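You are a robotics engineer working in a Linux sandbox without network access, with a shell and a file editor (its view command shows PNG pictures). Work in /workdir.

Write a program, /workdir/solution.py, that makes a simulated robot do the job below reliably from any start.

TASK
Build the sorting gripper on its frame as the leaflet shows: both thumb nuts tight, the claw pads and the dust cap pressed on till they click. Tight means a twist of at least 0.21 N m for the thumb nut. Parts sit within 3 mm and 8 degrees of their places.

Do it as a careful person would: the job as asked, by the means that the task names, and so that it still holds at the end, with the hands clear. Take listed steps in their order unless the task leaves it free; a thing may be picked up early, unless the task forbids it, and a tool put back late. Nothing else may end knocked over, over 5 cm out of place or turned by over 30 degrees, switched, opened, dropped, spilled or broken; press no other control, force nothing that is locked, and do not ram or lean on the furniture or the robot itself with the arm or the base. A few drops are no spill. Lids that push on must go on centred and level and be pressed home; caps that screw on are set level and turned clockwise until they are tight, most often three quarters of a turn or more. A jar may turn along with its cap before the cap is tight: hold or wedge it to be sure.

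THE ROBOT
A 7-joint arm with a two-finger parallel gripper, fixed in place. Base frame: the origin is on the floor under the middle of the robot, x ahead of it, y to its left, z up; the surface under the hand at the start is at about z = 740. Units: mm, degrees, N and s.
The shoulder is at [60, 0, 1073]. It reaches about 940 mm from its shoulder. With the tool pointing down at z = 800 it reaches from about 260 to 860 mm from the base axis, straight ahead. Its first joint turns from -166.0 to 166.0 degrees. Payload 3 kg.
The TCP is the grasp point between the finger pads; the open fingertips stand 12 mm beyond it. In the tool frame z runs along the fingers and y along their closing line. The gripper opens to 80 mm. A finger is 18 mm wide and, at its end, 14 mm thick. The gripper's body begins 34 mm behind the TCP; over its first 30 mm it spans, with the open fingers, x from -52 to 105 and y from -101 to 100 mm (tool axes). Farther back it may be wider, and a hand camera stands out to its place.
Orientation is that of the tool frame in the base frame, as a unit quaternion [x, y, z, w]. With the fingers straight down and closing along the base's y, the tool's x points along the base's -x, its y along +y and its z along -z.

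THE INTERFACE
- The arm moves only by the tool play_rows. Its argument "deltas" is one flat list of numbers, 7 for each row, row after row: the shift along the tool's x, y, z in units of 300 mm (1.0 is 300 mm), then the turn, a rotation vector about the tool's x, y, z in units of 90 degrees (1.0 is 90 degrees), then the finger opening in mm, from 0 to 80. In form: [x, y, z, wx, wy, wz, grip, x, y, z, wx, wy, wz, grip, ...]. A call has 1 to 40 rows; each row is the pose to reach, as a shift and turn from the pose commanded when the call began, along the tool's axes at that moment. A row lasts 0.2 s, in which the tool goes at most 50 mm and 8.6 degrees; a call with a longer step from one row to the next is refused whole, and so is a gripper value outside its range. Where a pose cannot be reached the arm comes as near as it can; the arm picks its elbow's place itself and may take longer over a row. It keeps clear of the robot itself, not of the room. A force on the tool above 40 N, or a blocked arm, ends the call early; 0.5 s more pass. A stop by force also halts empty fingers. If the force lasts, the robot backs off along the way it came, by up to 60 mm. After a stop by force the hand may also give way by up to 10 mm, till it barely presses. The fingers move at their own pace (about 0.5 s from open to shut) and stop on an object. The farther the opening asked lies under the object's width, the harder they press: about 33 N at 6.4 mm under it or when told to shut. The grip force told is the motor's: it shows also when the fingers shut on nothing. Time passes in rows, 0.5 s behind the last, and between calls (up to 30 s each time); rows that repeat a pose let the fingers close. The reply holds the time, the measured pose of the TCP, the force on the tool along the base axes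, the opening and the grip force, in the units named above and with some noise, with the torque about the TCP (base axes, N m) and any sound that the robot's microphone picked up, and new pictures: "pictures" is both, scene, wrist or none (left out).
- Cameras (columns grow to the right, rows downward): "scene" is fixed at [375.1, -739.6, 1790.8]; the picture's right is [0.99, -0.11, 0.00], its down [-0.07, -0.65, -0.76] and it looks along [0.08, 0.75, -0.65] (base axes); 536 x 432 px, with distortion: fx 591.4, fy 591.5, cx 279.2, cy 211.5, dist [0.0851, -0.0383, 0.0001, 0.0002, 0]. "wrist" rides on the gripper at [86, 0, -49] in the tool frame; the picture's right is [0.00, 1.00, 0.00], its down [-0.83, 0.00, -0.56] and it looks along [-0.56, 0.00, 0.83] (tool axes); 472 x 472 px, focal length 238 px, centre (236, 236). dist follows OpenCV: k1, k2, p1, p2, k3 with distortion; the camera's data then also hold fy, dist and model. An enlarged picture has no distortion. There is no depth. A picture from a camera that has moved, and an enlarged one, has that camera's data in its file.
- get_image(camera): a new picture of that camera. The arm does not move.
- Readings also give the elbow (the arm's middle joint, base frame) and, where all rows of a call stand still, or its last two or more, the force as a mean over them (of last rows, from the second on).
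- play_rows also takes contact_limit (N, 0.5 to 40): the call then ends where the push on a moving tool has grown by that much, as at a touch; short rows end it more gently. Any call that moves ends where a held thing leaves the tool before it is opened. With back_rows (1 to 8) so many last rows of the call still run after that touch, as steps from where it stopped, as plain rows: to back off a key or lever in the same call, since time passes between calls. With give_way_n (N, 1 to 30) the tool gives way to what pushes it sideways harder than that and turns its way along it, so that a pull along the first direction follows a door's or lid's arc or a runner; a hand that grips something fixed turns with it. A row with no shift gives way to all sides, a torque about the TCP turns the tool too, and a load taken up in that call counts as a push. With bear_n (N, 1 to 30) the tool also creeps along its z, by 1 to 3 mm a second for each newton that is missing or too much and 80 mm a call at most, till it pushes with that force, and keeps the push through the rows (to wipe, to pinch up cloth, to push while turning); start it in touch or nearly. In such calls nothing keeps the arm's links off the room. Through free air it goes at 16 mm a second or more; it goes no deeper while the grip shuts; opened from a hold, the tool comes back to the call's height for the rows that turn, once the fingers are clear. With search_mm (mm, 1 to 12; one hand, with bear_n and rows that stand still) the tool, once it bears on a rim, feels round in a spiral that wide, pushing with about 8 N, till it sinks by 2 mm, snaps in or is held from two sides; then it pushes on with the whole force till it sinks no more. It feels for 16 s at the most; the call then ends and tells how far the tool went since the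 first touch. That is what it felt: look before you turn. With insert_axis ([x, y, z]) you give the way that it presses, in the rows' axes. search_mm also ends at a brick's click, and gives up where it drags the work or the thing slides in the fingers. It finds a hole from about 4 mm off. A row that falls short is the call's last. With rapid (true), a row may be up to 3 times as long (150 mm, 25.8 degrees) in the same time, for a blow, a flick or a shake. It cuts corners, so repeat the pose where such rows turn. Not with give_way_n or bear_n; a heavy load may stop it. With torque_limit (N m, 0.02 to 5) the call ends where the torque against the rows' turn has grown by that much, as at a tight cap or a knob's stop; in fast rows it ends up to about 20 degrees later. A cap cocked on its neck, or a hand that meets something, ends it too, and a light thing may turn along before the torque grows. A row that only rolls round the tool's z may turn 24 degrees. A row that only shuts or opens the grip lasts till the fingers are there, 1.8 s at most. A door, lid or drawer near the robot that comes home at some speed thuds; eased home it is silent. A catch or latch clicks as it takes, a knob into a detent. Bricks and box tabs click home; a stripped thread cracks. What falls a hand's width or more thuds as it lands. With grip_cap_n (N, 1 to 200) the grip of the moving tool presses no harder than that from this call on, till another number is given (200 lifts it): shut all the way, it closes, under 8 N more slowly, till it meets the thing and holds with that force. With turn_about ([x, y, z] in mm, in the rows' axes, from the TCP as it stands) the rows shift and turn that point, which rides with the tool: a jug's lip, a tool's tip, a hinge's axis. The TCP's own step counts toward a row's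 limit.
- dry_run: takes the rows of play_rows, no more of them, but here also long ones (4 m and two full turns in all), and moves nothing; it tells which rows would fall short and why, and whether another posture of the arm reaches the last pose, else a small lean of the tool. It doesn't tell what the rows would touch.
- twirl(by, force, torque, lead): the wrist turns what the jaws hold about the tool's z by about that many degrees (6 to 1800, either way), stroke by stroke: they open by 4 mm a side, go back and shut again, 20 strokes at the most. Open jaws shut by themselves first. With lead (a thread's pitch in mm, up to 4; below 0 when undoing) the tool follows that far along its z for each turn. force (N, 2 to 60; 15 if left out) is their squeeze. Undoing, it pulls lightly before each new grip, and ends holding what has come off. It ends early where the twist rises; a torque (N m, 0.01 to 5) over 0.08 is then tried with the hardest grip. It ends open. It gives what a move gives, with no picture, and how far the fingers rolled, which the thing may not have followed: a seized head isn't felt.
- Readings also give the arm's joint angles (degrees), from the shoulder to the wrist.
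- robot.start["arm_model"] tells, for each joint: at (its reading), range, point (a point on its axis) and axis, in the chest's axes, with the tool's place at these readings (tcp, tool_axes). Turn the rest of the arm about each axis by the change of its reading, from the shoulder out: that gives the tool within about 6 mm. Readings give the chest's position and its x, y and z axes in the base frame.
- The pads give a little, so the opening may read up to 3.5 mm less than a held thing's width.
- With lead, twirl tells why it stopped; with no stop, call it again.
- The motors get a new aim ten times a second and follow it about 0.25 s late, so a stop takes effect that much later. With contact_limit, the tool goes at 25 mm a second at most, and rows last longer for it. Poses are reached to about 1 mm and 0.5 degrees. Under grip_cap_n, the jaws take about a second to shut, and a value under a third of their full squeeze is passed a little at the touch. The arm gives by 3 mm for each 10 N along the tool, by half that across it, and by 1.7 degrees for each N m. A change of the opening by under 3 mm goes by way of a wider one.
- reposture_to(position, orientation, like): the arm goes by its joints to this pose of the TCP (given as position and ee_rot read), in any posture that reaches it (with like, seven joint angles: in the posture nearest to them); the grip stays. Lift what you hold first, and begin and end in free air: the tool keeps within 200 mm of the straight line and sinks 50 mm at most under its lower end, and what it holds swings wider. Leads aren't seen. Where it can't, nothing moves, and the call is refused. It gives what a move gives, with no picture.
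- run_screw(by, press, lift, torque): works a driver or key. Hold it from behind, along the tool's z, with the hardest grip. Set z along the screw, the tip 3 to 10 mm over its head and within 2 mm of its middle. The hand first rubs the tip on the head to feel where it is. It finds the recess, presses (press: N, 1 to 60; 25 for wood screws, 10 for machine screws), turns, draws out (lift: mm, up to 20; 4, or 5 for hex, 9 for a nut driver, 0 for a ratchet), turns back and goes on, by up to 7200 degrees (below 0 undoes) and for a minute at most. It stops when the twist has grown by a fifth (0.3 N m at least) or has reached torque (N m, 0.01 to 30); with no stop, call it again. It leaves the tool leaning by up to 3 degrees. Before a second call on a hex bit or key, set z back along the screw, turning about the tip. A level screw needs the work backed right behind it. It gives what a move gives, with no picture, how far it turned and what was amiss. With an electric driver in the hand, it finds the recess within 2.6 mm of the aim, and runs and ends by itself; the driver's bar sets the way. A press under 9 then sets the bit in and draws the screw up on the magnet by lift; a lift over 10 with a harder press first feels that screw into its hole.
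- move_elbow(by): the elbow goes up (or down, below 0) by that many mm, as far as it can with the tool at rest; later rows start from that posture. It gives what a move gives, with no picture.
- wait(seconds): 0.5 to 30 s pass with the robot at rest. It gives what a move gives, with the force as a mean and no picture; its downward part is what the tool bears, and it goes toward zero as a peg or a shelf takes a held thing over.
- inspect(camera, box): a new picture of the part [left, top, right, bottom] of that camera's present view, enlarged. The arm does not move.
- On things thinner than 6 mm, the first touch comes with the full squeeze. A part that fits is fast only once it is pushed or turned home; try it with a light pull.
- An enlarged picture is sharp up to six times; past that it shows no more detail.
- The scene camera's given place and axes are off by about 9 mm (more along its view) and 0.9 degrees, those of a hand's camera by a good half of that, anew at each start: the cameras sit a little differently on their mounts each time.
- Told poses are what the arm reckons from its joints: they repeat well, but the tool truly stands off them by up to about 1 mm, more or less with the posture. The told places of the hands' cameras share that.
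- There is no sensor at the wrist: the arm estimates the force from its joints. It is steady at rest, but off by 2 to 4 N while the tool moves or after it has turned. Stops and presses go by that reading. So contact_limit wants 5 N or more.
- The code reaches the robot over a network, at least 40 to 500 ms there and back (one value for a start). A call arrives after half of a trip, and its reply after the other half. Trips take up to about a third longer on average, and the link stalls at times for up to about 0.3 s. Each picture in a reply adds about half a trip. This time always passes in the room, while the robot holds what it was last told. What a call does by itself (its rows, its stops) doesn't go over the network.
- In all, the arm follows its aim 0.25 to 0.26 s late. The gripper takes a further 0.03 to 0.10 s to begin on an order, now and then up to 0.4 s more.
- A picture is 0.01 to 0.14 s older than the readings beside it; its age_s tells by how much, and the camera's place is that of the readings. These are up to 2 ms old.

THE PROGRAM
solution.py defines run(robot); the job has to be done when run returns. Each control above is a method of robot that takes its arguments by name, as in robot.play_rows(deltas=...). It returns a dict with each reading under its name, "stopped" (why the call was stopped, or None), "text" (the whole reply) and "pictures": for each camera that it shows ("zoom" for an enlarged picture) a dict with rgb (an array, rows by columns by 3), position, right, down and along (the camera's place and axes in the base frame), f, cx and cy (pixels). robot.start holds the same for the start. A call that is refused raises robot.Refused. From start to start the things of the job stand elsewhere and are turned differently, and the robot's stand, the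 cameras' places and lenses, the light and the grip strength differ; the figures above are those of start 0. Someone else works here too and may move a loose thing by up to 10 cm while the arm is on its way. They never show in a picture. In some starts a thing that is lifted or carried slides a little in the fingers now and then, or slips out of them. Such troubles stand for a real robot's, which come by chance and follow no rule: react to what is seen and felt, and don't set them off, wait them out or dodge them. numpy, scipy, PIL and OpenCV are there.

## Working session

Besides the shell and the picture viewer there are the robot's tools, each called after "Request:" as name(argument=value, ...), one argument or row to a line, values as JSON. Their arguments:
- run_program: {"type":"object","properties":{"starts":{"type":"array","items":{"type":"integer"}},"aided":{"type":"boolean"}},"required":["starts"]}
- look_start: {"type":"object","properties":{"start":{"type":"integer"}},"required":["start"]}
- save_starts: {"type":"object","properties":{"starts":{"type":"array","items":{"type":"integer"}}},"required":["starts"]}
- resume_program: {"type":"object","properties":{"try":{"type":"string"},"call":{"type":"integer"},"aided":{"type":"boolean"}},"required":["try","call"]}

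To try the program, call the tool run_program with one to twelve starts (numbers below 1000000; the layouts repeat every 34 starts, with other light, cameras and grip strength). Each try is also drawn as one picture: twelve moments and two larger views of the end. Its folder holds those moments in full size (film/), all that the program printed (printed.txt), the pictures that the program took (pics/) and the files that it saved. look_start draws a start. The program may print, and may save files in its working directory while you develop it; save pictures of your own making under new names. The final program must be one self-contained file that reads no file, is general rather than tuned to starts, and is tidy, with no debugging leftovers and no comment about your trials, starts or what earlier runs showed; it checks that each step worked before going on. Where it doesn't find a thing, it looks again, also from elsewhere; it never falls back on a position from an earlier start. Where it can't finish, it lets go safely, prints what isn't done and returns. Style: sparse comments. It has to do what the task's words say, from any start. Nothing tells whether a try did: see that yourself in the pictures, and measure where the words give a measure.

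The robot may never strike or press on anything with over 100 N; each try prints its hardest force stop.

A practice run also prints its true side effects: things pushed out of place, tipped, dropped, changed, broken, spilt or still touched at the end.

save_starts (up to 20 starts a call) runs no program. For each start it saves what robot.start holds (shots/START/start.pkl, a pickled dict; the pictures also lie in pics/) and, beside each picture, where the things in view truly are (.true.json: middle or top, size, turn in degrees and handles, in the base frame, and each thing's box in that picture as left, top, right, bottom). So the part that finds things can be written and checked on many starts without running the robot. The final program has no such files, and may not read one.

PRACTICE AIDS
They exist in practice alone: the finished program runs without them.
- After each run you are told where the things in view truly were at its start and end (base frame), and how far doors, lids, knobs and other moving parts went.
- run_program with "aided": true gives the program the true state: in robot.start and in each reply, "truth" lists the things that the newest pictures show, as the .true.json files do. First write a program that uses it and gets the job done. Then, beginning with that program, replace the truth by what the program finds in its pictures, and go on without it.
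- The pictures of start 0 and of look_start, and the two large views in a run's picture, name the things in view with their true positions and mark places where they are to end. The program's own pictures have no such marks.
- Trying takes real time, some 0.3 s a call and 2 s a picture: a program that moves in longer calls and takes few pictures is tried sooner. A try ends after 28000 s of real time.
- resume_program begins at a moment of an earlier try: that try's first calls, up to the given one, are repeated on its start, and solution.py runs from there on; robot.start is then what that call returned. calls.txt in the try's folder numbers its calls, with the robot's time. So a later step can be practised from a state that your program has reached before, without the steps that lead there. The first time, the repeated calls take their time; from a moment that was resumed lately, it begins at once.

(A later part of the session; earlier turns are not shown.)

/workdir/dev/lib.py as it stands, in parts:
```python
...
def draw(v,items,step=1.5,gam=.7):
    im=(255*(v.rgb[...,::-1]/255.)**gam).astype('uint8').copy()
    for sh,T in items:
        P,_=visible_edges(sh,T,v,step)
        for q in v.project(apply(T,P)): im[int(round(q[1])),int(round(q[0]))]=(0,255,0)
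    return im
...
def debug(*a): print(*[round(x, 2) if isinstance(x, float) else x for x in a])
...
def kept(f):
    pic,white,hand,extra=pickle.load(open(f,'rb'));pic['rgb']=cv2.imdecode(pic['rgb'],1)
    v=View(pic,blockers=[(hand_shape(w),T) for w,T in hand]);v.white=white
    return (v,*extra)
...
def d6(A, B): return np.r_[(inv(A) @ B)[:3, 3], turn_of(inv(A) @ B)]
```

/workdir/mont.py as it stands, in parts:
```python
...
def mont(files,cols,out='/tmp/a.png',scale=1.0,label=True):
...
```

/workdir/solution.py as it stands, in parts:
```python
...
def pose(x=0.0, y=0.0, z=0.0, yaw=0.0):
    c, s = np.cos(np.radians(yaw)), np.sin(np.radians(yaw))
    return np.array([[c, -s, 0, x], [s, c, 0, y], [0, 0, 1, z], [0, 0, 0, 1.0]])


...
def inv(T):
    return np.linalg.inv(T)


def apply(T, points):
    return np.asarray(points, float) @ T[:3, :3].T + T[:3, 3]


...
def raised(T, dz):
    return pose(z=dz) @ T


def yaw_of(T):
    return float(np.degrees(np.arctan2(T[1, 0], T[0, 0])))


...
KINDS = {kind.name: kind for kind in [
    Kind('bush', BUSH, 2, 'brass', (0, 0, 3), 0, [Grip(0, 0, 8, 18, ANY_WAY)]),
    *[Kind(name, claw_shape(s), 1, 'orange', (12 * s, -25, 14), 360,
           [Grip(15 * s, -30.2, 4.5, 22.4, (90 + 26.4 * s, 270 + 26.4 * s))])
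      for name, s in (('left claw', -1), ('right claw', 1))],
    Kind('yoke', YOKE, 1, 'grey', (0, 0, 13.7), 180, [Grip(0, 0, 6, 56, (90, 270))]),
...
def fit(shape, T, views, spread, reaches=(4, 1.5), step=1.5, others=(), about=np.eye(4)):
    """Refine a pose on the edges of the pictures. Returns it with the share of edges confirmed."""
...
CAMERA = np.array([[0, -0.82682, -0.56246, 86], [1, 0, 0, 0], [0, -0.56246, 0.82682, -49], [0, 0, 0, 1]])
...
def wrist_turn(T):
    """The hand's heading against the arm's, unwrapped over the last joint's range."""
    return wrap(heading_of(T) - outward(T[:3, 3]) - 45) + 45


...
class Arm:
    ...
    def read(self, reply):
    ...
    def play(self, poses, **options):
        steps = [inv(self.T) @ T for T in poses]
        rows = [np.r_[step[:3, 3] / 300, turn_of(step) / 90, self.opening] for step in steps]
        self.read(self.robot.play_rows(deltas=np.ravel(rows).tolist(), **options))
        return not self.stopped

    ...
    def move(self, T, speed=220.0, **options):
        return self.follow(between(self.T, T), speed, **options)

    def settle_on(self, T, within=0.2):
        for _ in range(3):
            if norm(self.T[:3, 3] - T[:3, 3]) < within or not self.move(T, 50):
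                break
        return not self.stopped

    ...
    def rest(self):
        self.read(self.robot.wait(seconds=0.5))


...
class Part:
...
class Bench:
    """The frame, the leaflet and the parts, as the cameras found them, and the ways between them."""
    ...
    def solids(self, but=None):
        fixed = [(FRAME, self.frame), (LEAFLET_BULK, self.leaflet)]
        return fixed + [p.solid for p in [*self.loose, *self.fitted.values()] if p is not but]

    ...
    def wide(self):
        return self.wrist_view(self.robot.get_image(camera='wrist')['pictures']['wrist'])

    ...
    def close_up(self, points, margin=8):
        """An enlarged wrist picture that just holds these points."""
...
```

```bash
cd /workdir && cat dev/dbg.py dev/lib.py dev/m2.py; ls runs/009_start22 runs/009_start22/film; cat mont.py
```

```text
import pickle, time
np.set_printoptions(precision=2, suppress=True, linewidth=200)
KEPT = [0]
def debug(*a):
    print(*[round(x, 2) if isinstance(x, float) else x for x in a], flush=True)
def debug_keep(name, view, *extra):
    KEPT[0] += 1
    pic = dict(rgb=cv2.imencode('.png', view.rgb)[1], f=view.f, cx=view.centre[0] + .5, cy=view.centre[1] + .5, position=view.T[:3, 3], right=view.T[:3, 0], down=view.T[:3, 1], along=view.T[:3, 2])
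    hand = [(2 * (abs(s[1].outline[:, 1]).min() + .3), T) for s, T in view.blockers[:1]]
    pickle.dump((pic, view.white, hand, extra), open(f'k{KEPT[0]:03d}_{name}.pkl', 'wb'))
USUAL = ('clock', 'position', 'ee_rot', 'contact_force', 'moment', 'grip_', 'joint', 'elbow', 'chest', 'mean')
def debug_reply(r):
    odd = [l for l in r['text'].split('\n') if not l.startswith(USUAL) and 'mean' not in l]
    if odd: debug('   ~', r['clock'], odd, r['contact_force'])
def d6(A, B):
    return np.r_[(inv(A) @ B)[:3, 3], turn_of(inv(A) @ B)]
import glob,pickle,sys,json,time
for f in sorted(glob.glob('src/*.py')): exec(compile(open(f).read(),f,'exec'))
sys.path.insert(0,'.');from mont import mont
np.set_printoptions(precision=2,suppress=True,linewidth=160)
def draw(v,items,step=1.5,gam=.7):
    im=(255*(v.rgb[...,::-1]/255.)**gam).astype('uint8').copy()
    for sh,T in items:
        P,_=visible_edges(sh,T,v,step)
        for q in v.project(apply(T,P)): im[int(round(q[1])),int(round(q[0]))]=(0,255,0)
    return im
def truth(s):
    d={}
    for c in ('scene','wrist'):
        for x in json.load(open(f'shots/{s%34}/pics/000_{c}.true.json'))['things']: d[tuple(x['centre'])]=x
    return list(d.values())
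def debug(*a): print(*[round(x, 2) if isinstance(x, float) else x for x in a])
def debug_keep(*a): pass
def kept(f):
    pic,white,hand,extra=pickle.load(open(f,'rb'));pic['rgb']=cv2.imdecode(pic['rgb'],1)
    v=View(pic,blockers=[(hand_shape(w),T) for w,T in hand]);v.white=white
    return (v,*extra)
def debug_reply(r): pass
def d6(A, B): return np.r_[(inv(A) @ B)[:3, 3], turn_of(inv(A) @ B)]
STEPS=[('bush',pose(-40,0,25.4),POST_TOP),('bush',pose(40,0,25.4),POST_TOP),('left claw',pose(-40,0,28.4),POST_TOP),('right claw',pose(40,0,28.4),POST_TOP),
 ('yoke',pose(0,85,28.5),42),('link',pose(-44,62.5,42.4,40.87),58.5),('link',pose(44,62.5,42.4,-40.87),58.5),('spacer',pose(-40,0,43),POST_TOP),('spacer',pose(40,0,43),POST_TOP),
 ('cover',pose(0,0,60.5),POST_TOP),('nut',pose(-40,0,65.5),POST_TOP),('nut',pose(40,0,65.5),POST_TOP),('pad',pose(-40,-128,30.4),47.4),('pad',pose(40,-128,30.4),47.4),('cap',pose(0,162,65.5),76.6)]
def seat_for(kind,seat,H):
    opts=[seat@pose(yaw=a) for a in np.arange(0,360,kind.period or 1)]
    return min(opts,key=lambda S:abs(wrap(heading_of(S@inv(H))-90)))
def grasp(b,part,seat):
    best=None
    for g in part.kind.grips:
        for h in g.headings:
            G=tool_at(g.x,g.y,g.tip+TIP,h);T=part.T@G
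            if not in_reach(T,2): continue
            S=seat_for(part.kind,seat,inv(G))@G
            if not in_reach(b.frame@S,2): continue
            c=clearance(apply(T,hand_skin(g.width+14)),b.solids(part),10)
            cost=abs(wrist_turn(T)-10)/60+abs(wrap(heading_of(S)-90))/30-c
            if c>2 and (best is None or cost<best[0]): best=(cost,G,g)
    return best
def run(robot):
    b=Bench(robot);a=b.arm
    b.find_frame();b.calibrate()
    for x in robot.start['truth']:
        for k in KINDS.values():
            if x['name'].endswith(k.name) or x['name'].startswith(k.name): b.loose.append(Part(k,pose(*x['centre'][:2],TABLE,x['yaw'])@pose(*-k.middle[:2])))
    for i,(name,seat,entry) in enumerate(STEPS):
        kind=KINDS[name];debug('=====',name,a.reply['clock'],a.reply['joint angles'])
        part=min((p for p in b.loose if p.kind is kind),key=lambda p:norm(p.middle-(b.frame@seat)[:3,3]))
        _,G,g=grasp(b,part,seat)
        a.opening=g.width+14
        b.travel(raised(part.T@G,45+.4*kind.radius))
        v=b.close_up(part.skin);T,sc=fit(kind.shape,part.T,[v],ON_TABLE,(4,2,1),kind.step,b.solids(part));debug('table',sc,d6(part.T,T));part.T=T;debug_keep('table',v,name,T)
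        a.move(raised(T@G,25));a.move(T@G,25,contact_limit=10);debug('at',d6(T@G,a.T));a.settle_on(T@G);debug('at',d6(T@G,a.T))
        a.set_opening(0);debug('grip',a.width,a.reply['grip_force'],a.force,d6(T@G,a.T))
        b.loose.remove(part);b.held=Part(kind,inv(G))
        a.move(raised(a.T,45),100)
        seat=seat_for(kind,seat,b.held.T)
        b.travel(raised(b.frame@seat@G,entry+12-seat[2,3]),160)
        v=b.close_up(apply(a.T,b.held.skin));T,sc=fit(kind.shape,a.T@b.held.T,[v],(3,.5,3,.5,4,.7),(4,2,1),kind.step,b.solids(),about=G)
        debug('hand',sc,d6(np.eye(4),inv(a.T)@T@G),a.width);debug_keep('hand',v,name,T,a.T,G);b.held.T=inv(a.T)@T
        v=b.wide();F,sc=fit(FRAME,b.frame,[v],(1,1,.5,0,0,.3),(2,1),2,[p.solid for p in b.fitted.values()]+b.carried());debug('frame',sc,d6(b.frame,F));debug_keep('frame',v,F)
        goal=F@seat@inv(b.held.T)
        a.settle_on(raised(goal,entry+3-seat[2,3]))
        a.move(raised(goal,-1),12,contact_limit=6);debug('in',d6(goal,a.T),a.force,a.reply['moment'])
        if name=='nut':
            r=a.read(robot.twirl(by=1800,force=20,torque=.3,lead=1.5));debug('twirl',d6(goal,a.T),a.width)
        else:
            if name in('pad','cap'):
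                a.play([a.T]*12,bear_n=25);debug('press',d6(goal,a.T),a.force)
            elif a.T[2,3]-goal[2,3]>2.5:
                a.play([a.T]*5,bear_n=8,search_mm=3);debug('search',d6(goal,a.T),a.force)
                a.move(raised(a.T,goal[2,3]-1-a.T[2,3]),12,contact_limit=6);debug('in',d6(goal,a.T),a.force)
            a.set_opening(g.width+10)
        a.opening=g.width+10
        a.move(raised(a.T,55),100);b.held=None;a.rest()
        p=Part(kind,F@seat);v=b.close_up(p.skin);T,sc=fit(kind.shape,p.T,[v],(1,1,3,1,1,5),(4,2,1),kind.step,b.solids());debug('placed',sc,d6(p.T,T));debug_keep('placed',v,name,T);p.T=T
        b.fitted[i]=p
    b.travel(b.over_frame(0,-70,220,90));b.wide()
runs/009_start22:
calls.txt
film
film.png
k001_leaflet.pkl
k002_table.pkl
k003_hand.pkl
k004_frame.pkl
k005_placed.pkl
k006_table.pkl
k007_hand.pkl
k008_frame.pkl
k009_placed.pkl
k010_table.pkl
k011_hand.pkl
k012_frame.pkl
k013_placed.pkl
k014_table.pkl
k015_hand.pkl
k016_frame.pkl
k017_placed.pkl
k018_table.pkl
k019_hand.pkl
k020_frame.pkl
k021_placed.pkl
k022_table.pkl
k023_hand.pkl
k024_frame.pkl
k025_placed.pkl
k026_table.pkl
k027_hand.pkl
k028_frame.pkl
k029_placed.pkl
k030_table.pkl
k031_hand.pkl
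k032_frame.pkl
k033_placed.pkl
k034_table.pkl
k035_hand.pkl
k036_frame.pkl
k037_placed.pkl
k038_table.pkl
k039_hand.pkl
k040_frame.pkl
k041_placed.pkl
k042_table.pkl
k043_hand.pkl
k044_frame.pkl
k045_placed.pkl
k046_table.pkl
k047_hand.pkl
k048_frame.pkl
k049_placed.pkl
k050_table.pkl
k051_hand.pkl
k052_frame.pkl
k053_placed.pkl
k054_table.pkl
k055_hand.pkl
k056_frame.pkl
k057_placed.pkl
k058_table.pkl
k059_hand.pkl
k060_frame.pkl
k061_placed.pkl
pics
printed.txt
solution.py

runs/009_start22/film:
00_0s.png
01_31s.png
02_57s.png
03_93s.png
04_118s.png
05_156s.png
06_194s.png
07_242s.png
08_302s.png
09_428s.png
10_553s.png
11_680s.png
import sys,cv2,numpy as np
def mont(files,cols,out='/tmp/a.png',scale=1.0,label=True):
    ims=[cv2.imread(f) if isinstance(f,str) else f for f in files]
    ims=[cv2.resize(i,None,fx=scale,fy=scale,interpolation=cv2.INTER_AREA if scale<1 else cv2.INTER_CUBIC) for i in ims]
    h=max(i.shape[0] for i in ims);w=max(i.shape[1] for i in ims)
    rows=(len(ims)+cols-1)//cols
    M=np.zeros((rows*h,cols*w,3),np.uint8)
    for k,i in enumerate(ims):
        i=i.copy()
        if label and isinstance(files[k],str): cv2.putText(i,files[k].split('/')[-1][:-4],(3,12),0,0.4,(0,255,255),1)
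        M[k//cols*h:k//cols*h+i.shape[0],k%cols*w:k%cols*w+i.shape[1]]=i
    cv2.imwrite(out,M)
if __name__=='__main__':
    mont(sys.argv[3:],int(sys.argv[1]),scale=float(sys.argv[2]))
```

View /workdir/runs/009_start22/film.png

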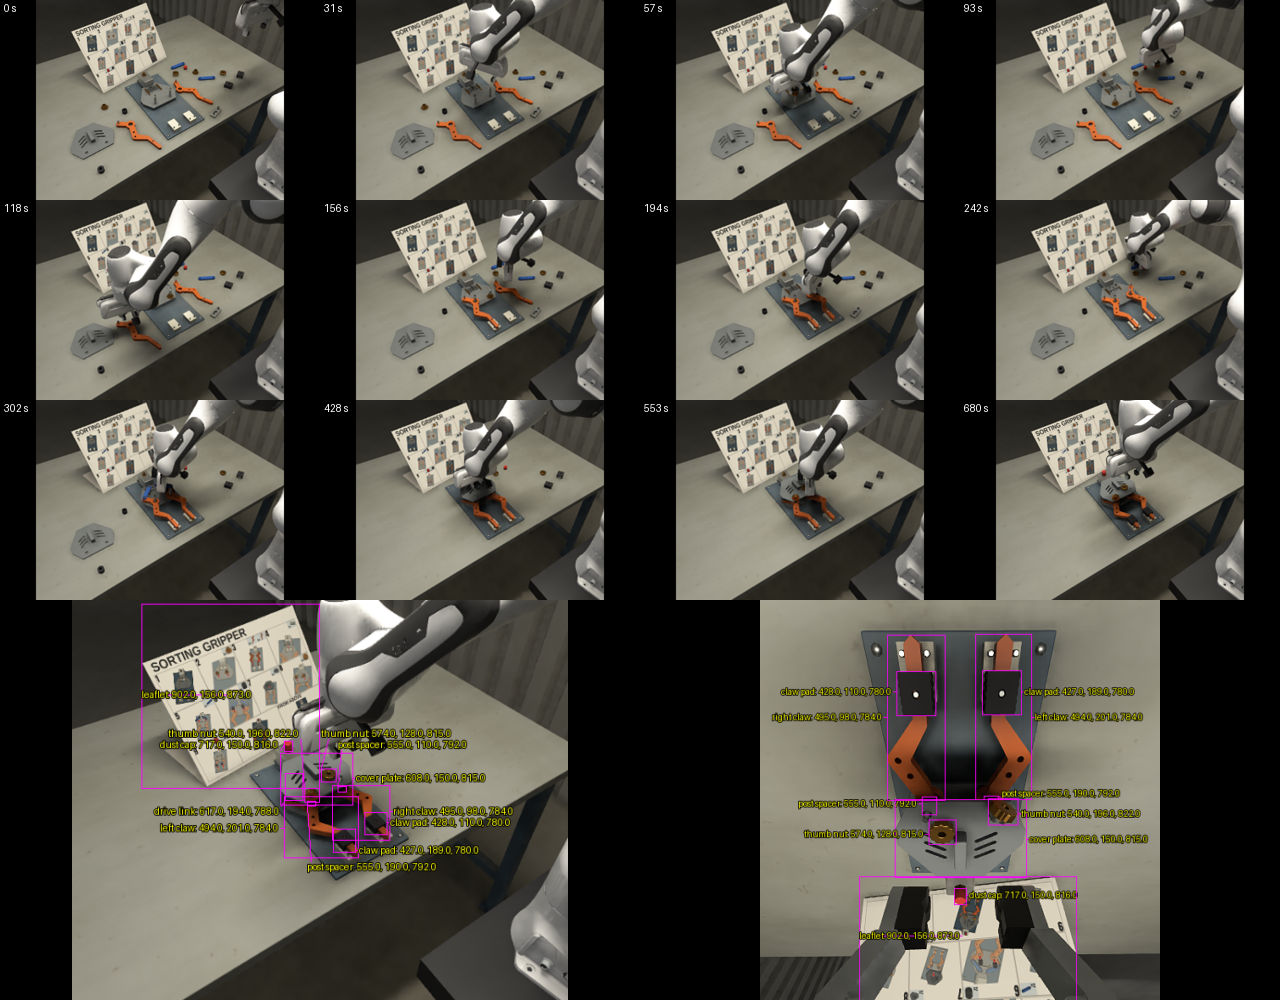

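```bash
cd /workdir && sed -n '/===== cover/,$p' runs/009_start22/printed.txt; grep -n "" runs/009_start22/calls.txt | sed -n '225,300p' | cut -c1-200
```

```text
===== cover 383.9 [5.5, 14.9, 6.8, 136.4, -3.6, 28.4, 14.9]
table 0.82 [0.35 0.04 0.35 0.   0.   0.24]
at [ 0.24  0.44 -0.25 -0.23  0.11  0.24]
at [ 0.14 -0.16 -0.65 -0.23  0.11  0.24]
grip 16.0 45.0 [ 0.6  1.7 -0.4] [-0.66  0.54 -0.75  0.12 -0.23 -0.21]
hand 0.64 [ 2.   -0.37 -0.29 -0.25  1.13  0.01] 16.0
frame 0.79 [-0.28 -0.48  0.23  0.    0.    0.34]
   ~ 413.2 ["stopped in row 9: the force on the tool changed by as much as was asked; the commanded pose now lies on the row's line, as far along as the tool got"] [-0.4, 1.0, -4.7]
in [ 0.31  0.07 -6.43  0.22 -0.13 -0.  ] [-0.4  1.  -4.7] [-0.1, 0.09, -0.1]
   ~ 427.8 ['the tool went since the first touch: [-0.3, -0.1, -0.2]', 'stopped in row 5: it sank and bears again, or is held from two sides; the commanded pose is now the measured one'] [-2.6, 0.1, -3.4]
search [ 0.71 -0.51 -1.34 -0.24  0.56  0.46] [-2.6  0.1 -3.4]
in [ 0.51 -0.51 -1.33 -0.24  0.56  0.46] [-1.2 -1.1  4.4]
placed 0.81 [-0.18  0.76  0.24  0.08  0.13 -0.39]
===== nut 434.4 [10.9, 19.7, 4.6, 124.2, -2.9, 35.7, 17.7]
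table 0.82 [ 0.37 -0.43  0.14  0.    0.   -0.58]
at [ 0.2   0.19 -0.06  0.09  0.24 -0.32]
at [ 0.02 -0.36 -0.06 -0.01  0.11 -0.1 ]
grip 30.6 45.3 [ 0.9 -0.8 -1.2] [ 0.02 -0.36  0.24 -0.01  0.11 -0.1 ]
hand 0.81 [-1.46  0.01  0.25  0.11  0.25 -0.34] 30.6
frame 0.78 [ 0.2  -0.51  0.2   0.    0.   -0.06]
   ~ 463.2 ["stopped in row 4: the force on the tool changed by as much as was asked; the commanded pose now lies on the row's line, as far along as the tool got"] [-2.3, -0.1, 0.6]
in [ -0.6    0.56 -12.86   0.12   0.25   0.  ] [-2.3 -0.1  0.6] [-0.07, -0.31, 0.27]
   ~ 485.8 ['fingers rolled: 100.0', 'strokes: 2', 'stopped: the grip shut on nothing'] [2.2, 1.2, 2.2]
twirl [  6.14   1.82 -19.19  -0.18   0.43 -79.82] 17.0
placed 0.21 [ 2.8  -0.12 -3.78 -2.85  2.19  6.17]
===== nut 489.2 [16.9, 12.0, 4.6, 132.2, -1.4, 36.2, -41.8]
table 0.78 [ 0.66  0.56 -1.26  0.    0.   -0.15]
at [-0.36  0.49  0.24 -0.14 -0.09  0.14]
at [ 0.2  -0.66  0.64 -0.14 -0.09  0.25]
grip 30.6 44.8 [-1.   0.1  2.2] [ 0.33 -0.38  0.74 -0.14 -0.09  0.14]
hand 0.66 [ 2.65 -0.13 -2.87  0.05  0.34 -0.08] 30.6
frame 0.82 [-0.11 -0.28  0.49  0.    0.   -0.01]
   ~ 519.1 ["stopped in row 4: the force on the tool changed by as much as was asked; the commanded pose now lies on the row's line, as far along as the tool got"] [1.4, 1.7, -0.5]
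in [ -0.27   0.39 -13.96   0.    -0.    -0.27] [ 1.4  1.7 -0.5] [-0.21, -0.02, 0.02]
   ~ 553.5 ['fingers rolled: 290.0', 'strokes: 3', 'stopped: the grip shut on nothing'] [6.7, 1.4, 0.7]
twirl [  2.37   0.09 -10.78  -0.09  -0.05 -69.35] 7.4
placed 0.19 [ 1.01  1.35 -3.38 -1.84 -1.09 -5.48]
===== pad 556.9 [11.6, 10.6, 0.9, 136.4, -0.6, 32.7, -41.2]
table 0.82 [-0.01 -0.33  0.13  0.    0.    0.21]
at [-0.64 -0.29  0.03  0.    0.   -0.02]
at [0.12 0.   0.03 0.   0.   0.56]
grip 28.4 44.9 [-0.5 -0.4  2.4] [0.2  0.05 0.03 0.   0.   0.56]
hand 0.81 [-0.21 -0.1  -0.03 -0.01  0.36 -0.11] 28.4
frame 0.79 [ 0.4   0.19 -0.04  0.    0.   -0.11]
   ~ 587.0 ["stopped in row 5: the force on the tool changed by as much as was asked; the commanded pose now lies on the row's line, as far along as the tool got"] [0.0, 1.8, 4.8]
in [  0.28  -0.8  -12.98  -0.01   0.25   0.01] [0.  1.8 4.8] [-0.06, 0.04, -0.09]
   ~ 590.3 ['heard: snap'] [-4.6, -0.3, 17.8]
press [ 0.46 -0.5  -0.08 -0.01  0.36 -0.1 ] [-4.6 -0.3 17.8]
placed 0.85 [ 0.79 -0.54 -0.1   0.52 -1.41 -0.09]
===== pad 595.6 [29.0, 6.7, -1.5, 153.8, 0.3, 19.6, 27.3]
table 0.8 [ 0.91  0.11 -0.13  0.    0.    0.77]
at [-0.27 -0.08 -0.63  0.16  0.04  0.18]
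at [ 0.39  0.57  0.17 -0.21 -0.14  0.08]
grip 28.4 44.8 [0.4 0.7 0.3] [ 0.24  0.24  0.17 -0.21 -0.14  0.08]
hand 0.85 [-0.19  0.01 -0.72  0.04 -0.05 -0.32] 28.4
frame 0.75 [-0.07  0.15  0.07  0.    0.    0.04]
   ~ 626.5 ["stopped in row 5: the force on the tool changed by as much as was asked; the commanded pose now lies on the row's line, as far along as the tool got"] [0.4, 1.0, 2.9]
in [  0.31  -0.6  -12.55  -0.08  -0.17  -0.27] [0.4 1.  2.9] [-0.05, 0.11, -0.13]
   ~ 630.0 ['heard: snap'] [-7.7, 0.6, 24.3]
press [-0.3  -0.2   0.35 -0.08 -0.28 -0.16] [-7.7  0.6 24.3]
placed 0.83 [-0.5   0.93  0.59  0.26 -0.13 -0.07]
===== cap 635.8 [19.3, 3.8, -2.5, 159.2, 0.8, 16.9, 16.1]
table 0.85 [-0.26 -0.23 -0.41  0.    0.    4.42]
at [-0.06  0.35 -0.01 -0.22 -0.13 -0.07]
at [ 1.31  0.65  0.69 -0.22 -0.13 -0.18]
grip 17.6 44.6 [-0.4 -0.2  0.1] [ 1.11  0.62  0.49 -0.22 -0.13 -0.07]
hand 0.83 [ 1.57  0.19 -2.65 -0.24  5.33  0.03] 17.6
frame 0.86 [-0.03 -0.17  0.17  0.    0.   -0.02]
   ~ 665.5 ["stopped in row 3: the force on the tool changed by as much as was asked; the commanded pose now lies on the row's line, as far along as the tool got"] [1.4, 0.2, 1.1]
in [ -1.18  -0.29 -13.17  -0.02  -0.05  -0.33] [1.4 0.2 1.1] [-0.15, 0.29, -0.02]
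press [-5.77  0.46 -2.1  -0.02 -0.85 -0.21] [-0.5 -3.8 23.9]
placed 0.83 [-0.11 -0.13  1.45 -0.15  0.27  3.61]
225:225 400.8 s play_rows
226:226 406.3 s play_rows
227:227 407.8 s wait
228:228 408.3 s get_image
229:229 409.1 s get_image
230:230 410.5 s play_rows
231:231 413.2 s play_rows
232:232 427.8 s play_rows
233:233 429.1 s play_rows
234:234 431.0 s play_rows
235:235 432.9 s play_rows
236:236 434.4 s wait
237:237 434.9 s inspect
238:238 437.6 s play_rows
239:239 439.1 s wait
240:240 439.4 s inspect
241:241 441.3 s play_rows
242:242 443.3 s play_rows
243:243 444.5 s play_rows
244:244 445.6 s play_rows
245:245 446.8 s play_rows
246:246 448.3 s play_rows
247:247 450.3 s play_rows
248:248 455.3 s play_rows
249:249 456.7 s wait
250:250 457.2 s inspect
251:251 457.9 s get_image
252:252 459.3 s play_rows
253:253 460.4 s play_rows
254:254 461.6 s play_rows
255:255 463.2 s play_rows
256:256 485.8 s twirl
257:257 487.7 s play_rows
258:258 489.2 s wait
259:259 489.6 s inspect
260:260 493.7 s play_rows
261:261 495.2 s wait
262:262 495.6 s inspect
263:263 497.3 s play_rows
264:264 499.5 s play_rows
265:265 500.6 s play_rows
266:266 501.7 s play_rows
267:267 502.8 s play_rows
268:268 504.4 s play_rows
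269:269 506.2 s play_rows
270:270 510.6 s play_rows
271:271 512.1 s wait
272:272 512.5 s inspect
273:273 513.3 s get_image
274:274 515.0 s play_rows
275:275 516.2 s play_rows
276:276 517.3 s play_rows
277:277 519.1 s play_rows
278:278 553.5 s twirl
279:279 555.4 s play_rows
280:280 556.9 s wait
281:281 557.4 s inspect
282:282 560.8 s play_rows
283:283 562.1 s wait
284:284 562.6 s inspect
285:285 564.5 s play_rows
286:286 566.5 s play_rows
287:287 567.6 s play_rows
288:288 568.8 s play_rows
289:289 569.9 s play_rows
290:290 571.9 s play_rows
291:291 574.0 s play_rows
292:292 578.5 s play_rows
293:293 579.9 s wait
294:294 580.4 s inspect
295:295 581.2 s get_image
296:296 582.8 s play_rows
297:297 583.9 s play_rows
298:298 585.0 s play_rows
299:299 587.0 s play_rows
300:300 590.3 s play_rows
```

```bash
cd /workdir && cat > dev/mkstate.py <<'E'
exec(open('dev/lib.py').read())
v,name,T,aT,G=kept('runs/009_start22/k043_hand.pkl')
v2,F=kept('runs/009_start22/k044_frame.pkl')
v3,L0,L=kept('runs/009_start22/k001_leaflet.pkl')
m=inv(aT@CAMERA)@v.T
print('F=np.array(%s)\nH=np.array(%s)\nM=np.array(%s)\nL=np.array(%s)'%(F.tolist(),(inv(aT)@T).tolist(),m.tolist(),L.tolist()))
E
python3 dev/mkstate.py > dev/st.py
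cat > dev/m3.py <<'E'
def run(robot):
    b=Bench(robot);a=b.arm;b.frame=F;b.mount=M;b.leaflet=L;a.opening=0
    kind=KINDS['nut'];b.held=Part(kind,H);seat=pose(-40,0,65.5)
    def st(tag):
        N=inv(F@seat)@a.T@H
        debug(tag,a.reply['clock'],N[:3,3],round(wrist_turn(a.T),1),a.force,a.reply['moment'],a.width)
    def shot():
        v=b.close_up(apply(a.T,b.held.skin),14);T,sc=fit(kind.shape,a.T@H,[v],(3,.5,3,.5,4,.7),(4,2,1),kind.step,b.solids())
        debug('   seen',sc,d6(a.T@H,T),(inv(F@seat)@T)[:3,3])
    st('start')
    N=a.T@H
    goal=pose(*(F@seat)[:3,3],yaw_of(N))@inv(H)
    a.settle_on(raised(goal,17));a.rest();st('above');shot()
    for z in (15,14,13,12,11,10):
        a.move(raised(goal,z),10);a.rest();st('z%d'%z)
        if a.force[2]>9: break
    shot()
    a.play([a.T]*5,bear_n=8,search_mm=3);st('search');shot()
    for k in range(6):
        a.play([a.T@pose(yaw=-10*i) for i in range(1,4)],bear_n=8);st('back')
    shot()
    for k in range(9):
        a.play([a.T@pose(yaw=10*i) for i in range(1,4)],bear_n=8);st('on')
    shot()
    a.move(raised(a.T,5),10,contact_limit=15);a.rest();st('pull');shot()
E
cat src/*.py dev/dbg.py dev/st.py dev/m3.py > solution.py
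```

```text
(no output)
```

Request:
resume_program(
  try="009_start22",
  call=251,
)

```text
start 22: the program ran to its end; ended at 517 s after 40 calls; force stops 1, the hardest at 40 N; side effects: cover nut right is still touched; picture: runs/010_start22/film.png
truly, at the start (base frame, mm): flanged bush middle [685.0, 378.0, 749.0], turned -89.0 degrees; left claw middle [463.0, 328.0, 755.0], turned -75.0 degrees; drive link middle [743.0, -72.0, 745.0], turned 89.0 degrees; post spacer middle [405.0, 512.0, 749.0], turned 110.0 degrees; flanged bush middle [648.0, -116.0, 749.0], turned -42.0 degrees; right claw middle [531.0, -1.0, 755.0], turned -67.0 degrees; drive link middle [577.0, -130.0, 745.0], turned -119.0 degrees; post spacer middle [607.0, 317.0, 749.0], turned 77.0 degrees; drive yoke middle [376.0, -7.0, 755.0], turned -72.0 degrees; cover plate middle [556.0, 489.0, 754.0], turned -90.0 degrees; claw pad middle [473.0, -178.0, 749.0], turned -62.0 degrees; thumb nut middle [557.0, -223.0, 748.0], turned -40.0 degrees; claw pad middle [496.0, -283.0, 749.0], turned 31.0 degrees; thumb nut middle [692.0, -20.0, 748.0], turned 88.0 degrees; dust cap middle [704.0, -92.0, 748.0], turned -16.0 degrees
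truly, at the end (base frame, mm): left claw middle [494.0, 203.0, 784.0], turned -90.0 degrees; drive link middle [617.0, 194.0, 788.0], turned -50.0 degrees; post spacer middle [555.0, 110.0, 792.0], turned 42.0 degrees; right claw middle [493.0, 99.0, 784.0], turned -90.0 degrees; drive yoke middle [639.0, 149.0, 784.0], turned -92.0 degrees; cover plate middle [608.0, 150.0, 815.0], turned -90.0 degrees; claw pad middle [473.0, -178.0, 749.0], turned -62.0 degrees; thumb nut middle [557.0, -223.0, 748.0], turned -40.0 degrees; claw pad middle [496.0, -283.0, 749.0], turned 31.0 degrees; thumb nut middle [555.0, 190.0, 821.0], turned 155.0 degrees; dust cap middle [704.0, -92.0, 748.0], turned -16.0 degrees; leaflet middle [902.0, 156.0, 873.0], turned -80.0 degrees
  1.   5.6] [0.0, -0.1, 0.01] 30.8
back 491.5 [-1.58  1.9   5.36] 24.4 [2.2 2.6 5.8] [-0.19, 0.11, 0.02] 30.8
back 493.1 [-1.61  0.76  4.06] 54.0 [2.1 2.7 5.4] [-0.26, 0.4, -0.23] 30.6
   ~ 494.6 ['stops so far: 1, the hardest at 40 N', 'stopped in row 3: the force on the tool passed its limit at 40 N (the readings are from after the stop); the commanded pose is now the measured one'] [3.5, 2.2, 0.3]
back 494.6 [-2.01  0.41  4.06] 65.0 [3.5 2.2 0.3] [-0.09, 0.44, -0.08] 31.0
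   ~ 496.1 ['stops so far: 1, the hardest at 40 N'] [2.9, 1.8, 10.2]
back 496.1 [-1.82 -0.41  4.06] 93.7 [ 2.9  1.8 10.2] [-0.14, 0.75, -0.76] 31.0
   ~ 497.6 ['stops so far: 1, the hardest at 40 N'] [6.5, 0.8, 7.0]
back 497.6 [-0.98 -0.9   4.06] 123.6 [6.5 0.8 7. ] [-0.22, 1.05, -0.6] 30.8
   seen 0.35 [-1.3   1.61  1.33  3.59  7.27 -2.99] [-0.59  1.16  5.4 ]
   ~ 499.9 ['stops so far: 1, the hardest at 40 N'] [2.5, 1.2, 7.6]
on 499.9 [-1.41 -0.33  3.96] 94.8 [2.5 1.2 7.6] [-0.17, 0.66, -0.23] 30.8
   ~ 501.6 ['stops so far: 1, the hardest at 40 N'] [3.0, 0.5, 6.9]
on 501.6 [-1.64  0.38  3.86] 64.8 [3.  0.5 6.9] [0.1, 0.82, -0.07] 30.8
   ~ 503.1 ['stops so far: 1, the hardest at 40 N'] [2.1, -0.2, 7.7]
on 503.1 [-1.42  1.04  3.76] 34.9 [ 2.1 -0.2  7.7] [-0.01, 0.47, 0.08] 30.8
   ~ 504.6 ['stops so far: 1, the hardest at 40 N'] [0.1, -1.1, 5.8]
on 504.6 [-0.89  1.64  3.66] 5.2 [ 0.1 -1.1  5.8] [-0.01, 0.3, -0.01] 30.8
   ~ 506.2 ['stops so far: 1, the hardest at 40 N'] [-3.6, -1.6, 7.2]
on 506.2 [-0.17  1.75  3.56] -24.8 [-3.6 -1.6  7.2] [0.08, -0.05, 0.08] 30.8
   ~ 507.8 ['stops so far: 1, the hardest at 40 N'] [-4.0, -3.1, 6.9]
on 507.8 [0.81 1.62 3.36] -54.8 [-4.  -3.1  6.9] [0.23, -0.1, 0.12] 30.8
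   ~ 509.4 ['stops so far: 1, the hardest at 40 N'] [-6.7, -3.1, 6.0]
on 509.4 [1.23 0.93 3.25] -85.1 [-6.7 -3.1  6. ] [0.15, -0.47, 0.22] 30.8
   ~ 510.8 ['stops so far: 1, the hardest at 40 N'] [-8.1, -2.9, 4.8]
on 510.8 [1.4  0.25 3.15] -114.8 [-8.1 -2.9  4.8] [0.12, -0.57, 0.23] 30.8
   ~ 512.3 ['stops so far: 1, the hardest at 40 N'] [-9.7, -3.8, 9.1]
on 512.3 [ 1.07 -0.55  3.06] 215.0 [-9.7 -3.8  9.1] [0.15, -0.85, 0.35] 30.8
   seen 0.35 [-1.24  1.27  1.34  4.58  4.76 -0.4 ] [-0.69 -0.4   4.4 ]
   ~ 514.7 ['stops so far: 1, the hardest at 40 N'] [1.2, 0.7, -2.8]
   ~ 516.1 ['stops so far: 1, the hardest at 40 N'] [0.9, 0.1, -3.2]
pull 516.1 [ 1.1  -0.61  3.06] 214.8 [ 0.9  0.1 -3.2] [-0.01, 0.02, -0.06] 30.8
   seen 0.33 [-0.38  0.2   0.81  4.05  3.96 -1.12] [ 0.67 -0.68  3.87]
```

```bash
cd /workdir && head -30 runs/010_start22/printed.txt | cut -c1-250; ls runs/010_start22/pics; python3 mont.py 3 0.9 runs/010_start22/pics/*zoom.png
```

```text
   ~ 457.9 ['taken'] [-2.8, -1.7, -2.9]
start 457.9 [-0.07  1.3  24.76] -36.0 [-2.8 -1.7 -2.9] [0.09, -0.38, 0.0] 30.6
above 463.0 [ 0.62 -0.47 17.37] -36.0 [-0.1 -0.6 -2.1] [0.09, 0.02, -0.18] 30.6
   seen 0.82 [-0.14  0.16  0.1   0.05  0.18  0.05] [ 0.63 -0.67 17.47]
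z15 466.4 [ 0.05  0.01 15.05] -36.0 [-1.2  0.  -2.7] [0.06, -0.14, 0.05] 30.6
z14 468.9 [ 0.01  0.33 14.07] -36.0 [-0.5 -0.5 -1.5] [0.03, -0.2, -0.01] 30.6
z13 471.5 [-0.09  0.33 12.67] -36.0 [-0.7 -0.2 -1.5] [0.0, -0.14, 0.08] 30.6
z12 474.1 [-0.09  0.33 12.67] -36.0 [-0.9  0.3 -2.3] [-0.07, -0.14, 0.07] 30.6
z11 476.8 [ 0.03  0.37 12.55] -36.0 [1.8 0.  1.5] [0.05, -0.04, 0.05] 30.6
z10 479.6 [ 0.01  0.33 12.57] -36.0 [-0.7 -0.2  5.6] [0.03, -0.19, 0.08] 30.6
   seen 0.82 [-0.15  0.18  0.11  0.05  0.19 -0.01] [ 0.02  0.11 12.68]
   ~ 487.6 ['the tool went since the first touch: [1.8, -0.3, -4.4]', 'stopped in row 5: it sank and bears again, or is held from two sides; the commanded pose is now the measured one'] [-0.4, -0.6, 0.5]
search 487.6 [0.28 1.82 8.25] -35.8 [-0.4 -0.6  0.5] [0.23, -0.16, 0.1] 30.6
   seen 0.81 [-0.03 -0.01 -0.17 -0.35 -0.13  0.06] [0.3  1.81 8.08]
back 489.9 [-0.62  2.11  6.95] -5.8 [-0.1  1.   5.6] [0.0, -0.1, 0.01] 30.8
back 491.5 [-1.58  1.9   5.36] 24.4 [2.2 2.6 5.8] [-0.19, 0.11, 0.02] 30.8
back 493.1 [-1.61  0.76  4.06] 54.0 [2.1 2.7 5.4] [-0.26, 0.4, -0.23] 30.6
   ~ 494.6 ['stops so far: 1, the hardest at 40 N', 'stopped in row 3: the force on the tool passed its limit at 40 N (the readings are from after the stop); the commanded pose is now the measured one'] [3.5, 2.2, 0.3]
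back 494.6 [-2.01  0.41  4.06] 65.0 [3.5 2.2 0.3] [-0.09, 0.44, -0.08] 31.0
   ~ 496.1 ['stops so far: 1, the hardest at 40 N'] [2.9, 1.8, 10.2]
back 496.1 [-1.82 -0.41  4.06] 93.7 [ 2.9  1.8 10.2] [-0.14, 0.75, -0.76] 31.0
   ~ 497.6 ['stops so far: 1, the hardest at 40 N'] [6.5, 0.8, 7.0]
back 497.6 [-0.98 -0.9   4.06] 123.6 [6.5 0.8 7. ] [-0.22, 1.05, -0.6] 30.8
   seen 0.35 [-1.3   1.61  1.33  3.59  7.27 -2.99] [-0.59  1.16  5.4 ]
   ~ 499.9 ['stops so far: 1, the hardest at 40 N'] [2.5, 1.2, 7.6]
on 499.9 [-1.41 -0.33  3.96] 94.8 [2.5 1.2 7.6] [-0.17, 0.66, -0.23] 30.8
   ~ 501.6 ['stops so far: 1, the hardest at 40 N'] [3.0, 0.5, 6.9]
on 501.6 [-1.64  0.38  3.86] 64.8 [3.  0.5 6.9] [0.1, 0.82, -0.07] 30.8
   ~ 503.1 ['stops so far: 1, the hardest at 40 N'] [2.1, -0.2, 7.7]
on 503.1 [-1.42  1.04  3.76] 34.9 [ 2.1 -0.2  7.7] [-0.01, 0.47, 0.08] 30.8
293_wrist.json
293_wrist.png
298_zoom.json
298_zoom.png
312_zoom.json
312_zoom.png
314_zoom.json
314_zoom.png
321_zoom.json
321_zoom.png
332_zoom.json
332_zoom.png
335_zoom.json
335_zoom.png
```

View /tmp/a.png

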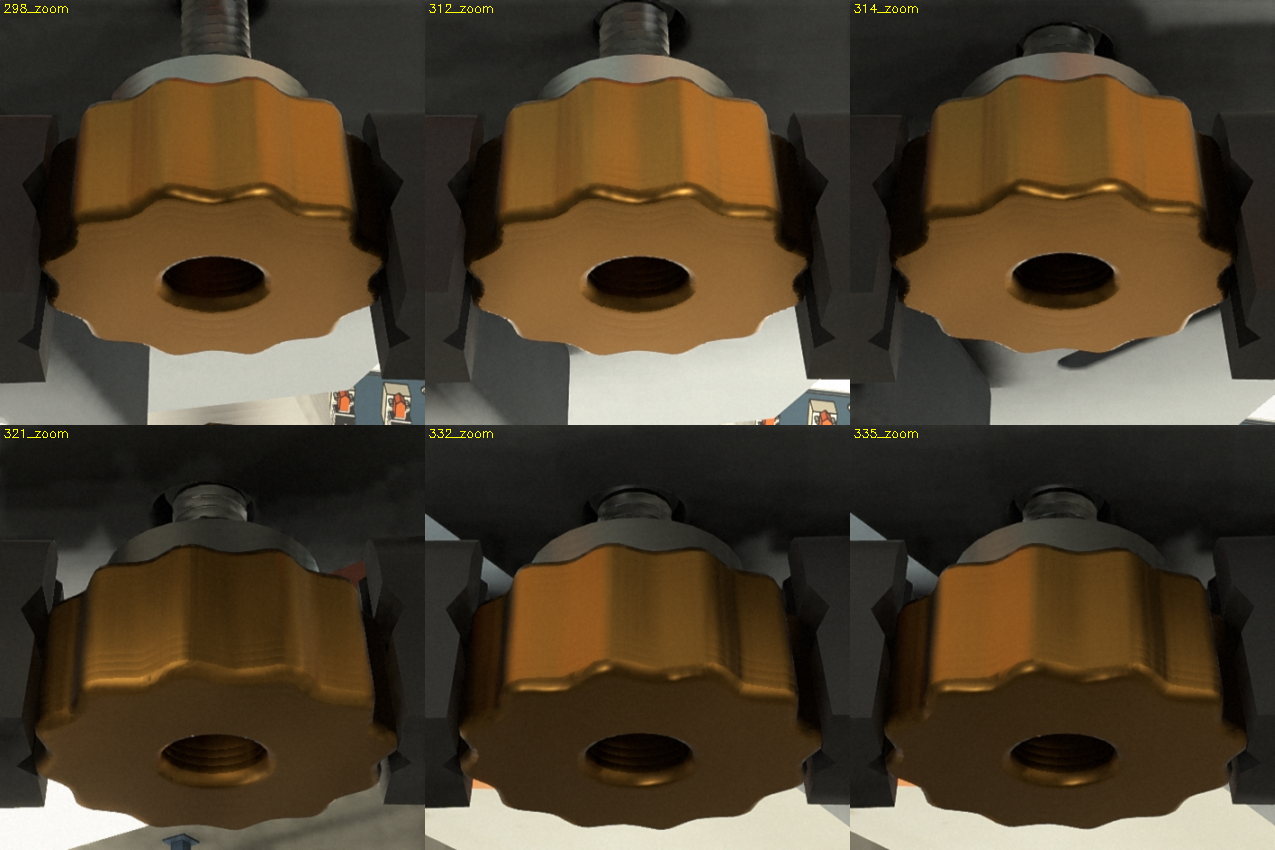

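```bash
cd /workdir && cat > dev/m3.py <<'E'
def run(robot):
    global H
    b=Bench(robot);a=b.arm;b.frame=F;b.mount=M;b.leaflet=L;a.opening=0
    H=pose(1.6,0,-.4)@H
    kind=KINDS['nut'];b.held=Part(kind,H);seat=pose(-40,0,65.5)
    def st(tag):
        N=inv(F@seat)@a.T@H
        debug(tag,a.reply['clock'],N[:3,3],round(wrist_turn(a.T),1),a.force,a.reply['moment'],a.width)
    def shot():
        v=b.close_up(apply(a.T,b.held.skin),14);T,sc=fit(kind.shape,a.T@H,[v],(3,.5,3,.5,4,.7),(4,2,1),kind.step,b.solids())
        debug('   seen',sc,d6(a.T@H,T),(inv(F@seat)@T)[:3,3])
    st('start')
    N=a.T@H
    goal=pose(*(F@seat)[:3,3],yaw_of(N)+120)@inv(H)
    a.settle_on(raised(goal,17));a.rest();st('above')
    a.move(raised(goal,0),12,contact_limit=8);a.rest();st('in');print(a.reply['text'])
    a.play([a.T]*5,bear_n=8);st('bear');shot()
    for k in range(6):
        a.play([a.T@pose(yaw=10*i) for i in range(1,4)],bear_n=8);st('on')
    shot()
    a.move(raised(a.T,4),10);a.rest();st('pull')
    a.move(raised(a.T,4),10);a.rest();st('pull')
    a.play([a.T]*2);st('stay')
    for k in range(3):
        r=a.read(robot.twirl(by=1800,force=20,torque=.35,lead=1.5));st('twirl');print(r['text'],{k:v for k,v in r.items() if k not in('text','pictures')})
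        if r['stopped']: break
    shot()
    a.opening=45
    a.move(raised(a.T,50));b.wide()
E
cat src/*.py dev/dbg.py dev/st.py dev/m3.py > solution.py
cat > dev/t10.py <<'E'
exec(open('dev/lib.py').read())
ims=[]
for f in sys.argv[1:]:
    v,name,T,*_=kept(f)
    ims.append(draw(v,[(KINDS[name].shape,T)],.5))
mont(ims,3,scale=1)
E
python3 dev/t10.py runs/009_start22/k04{2,3,6,7}*.pkl runs/009_start22/k05{8,9}*
```

```text
(no output)
```

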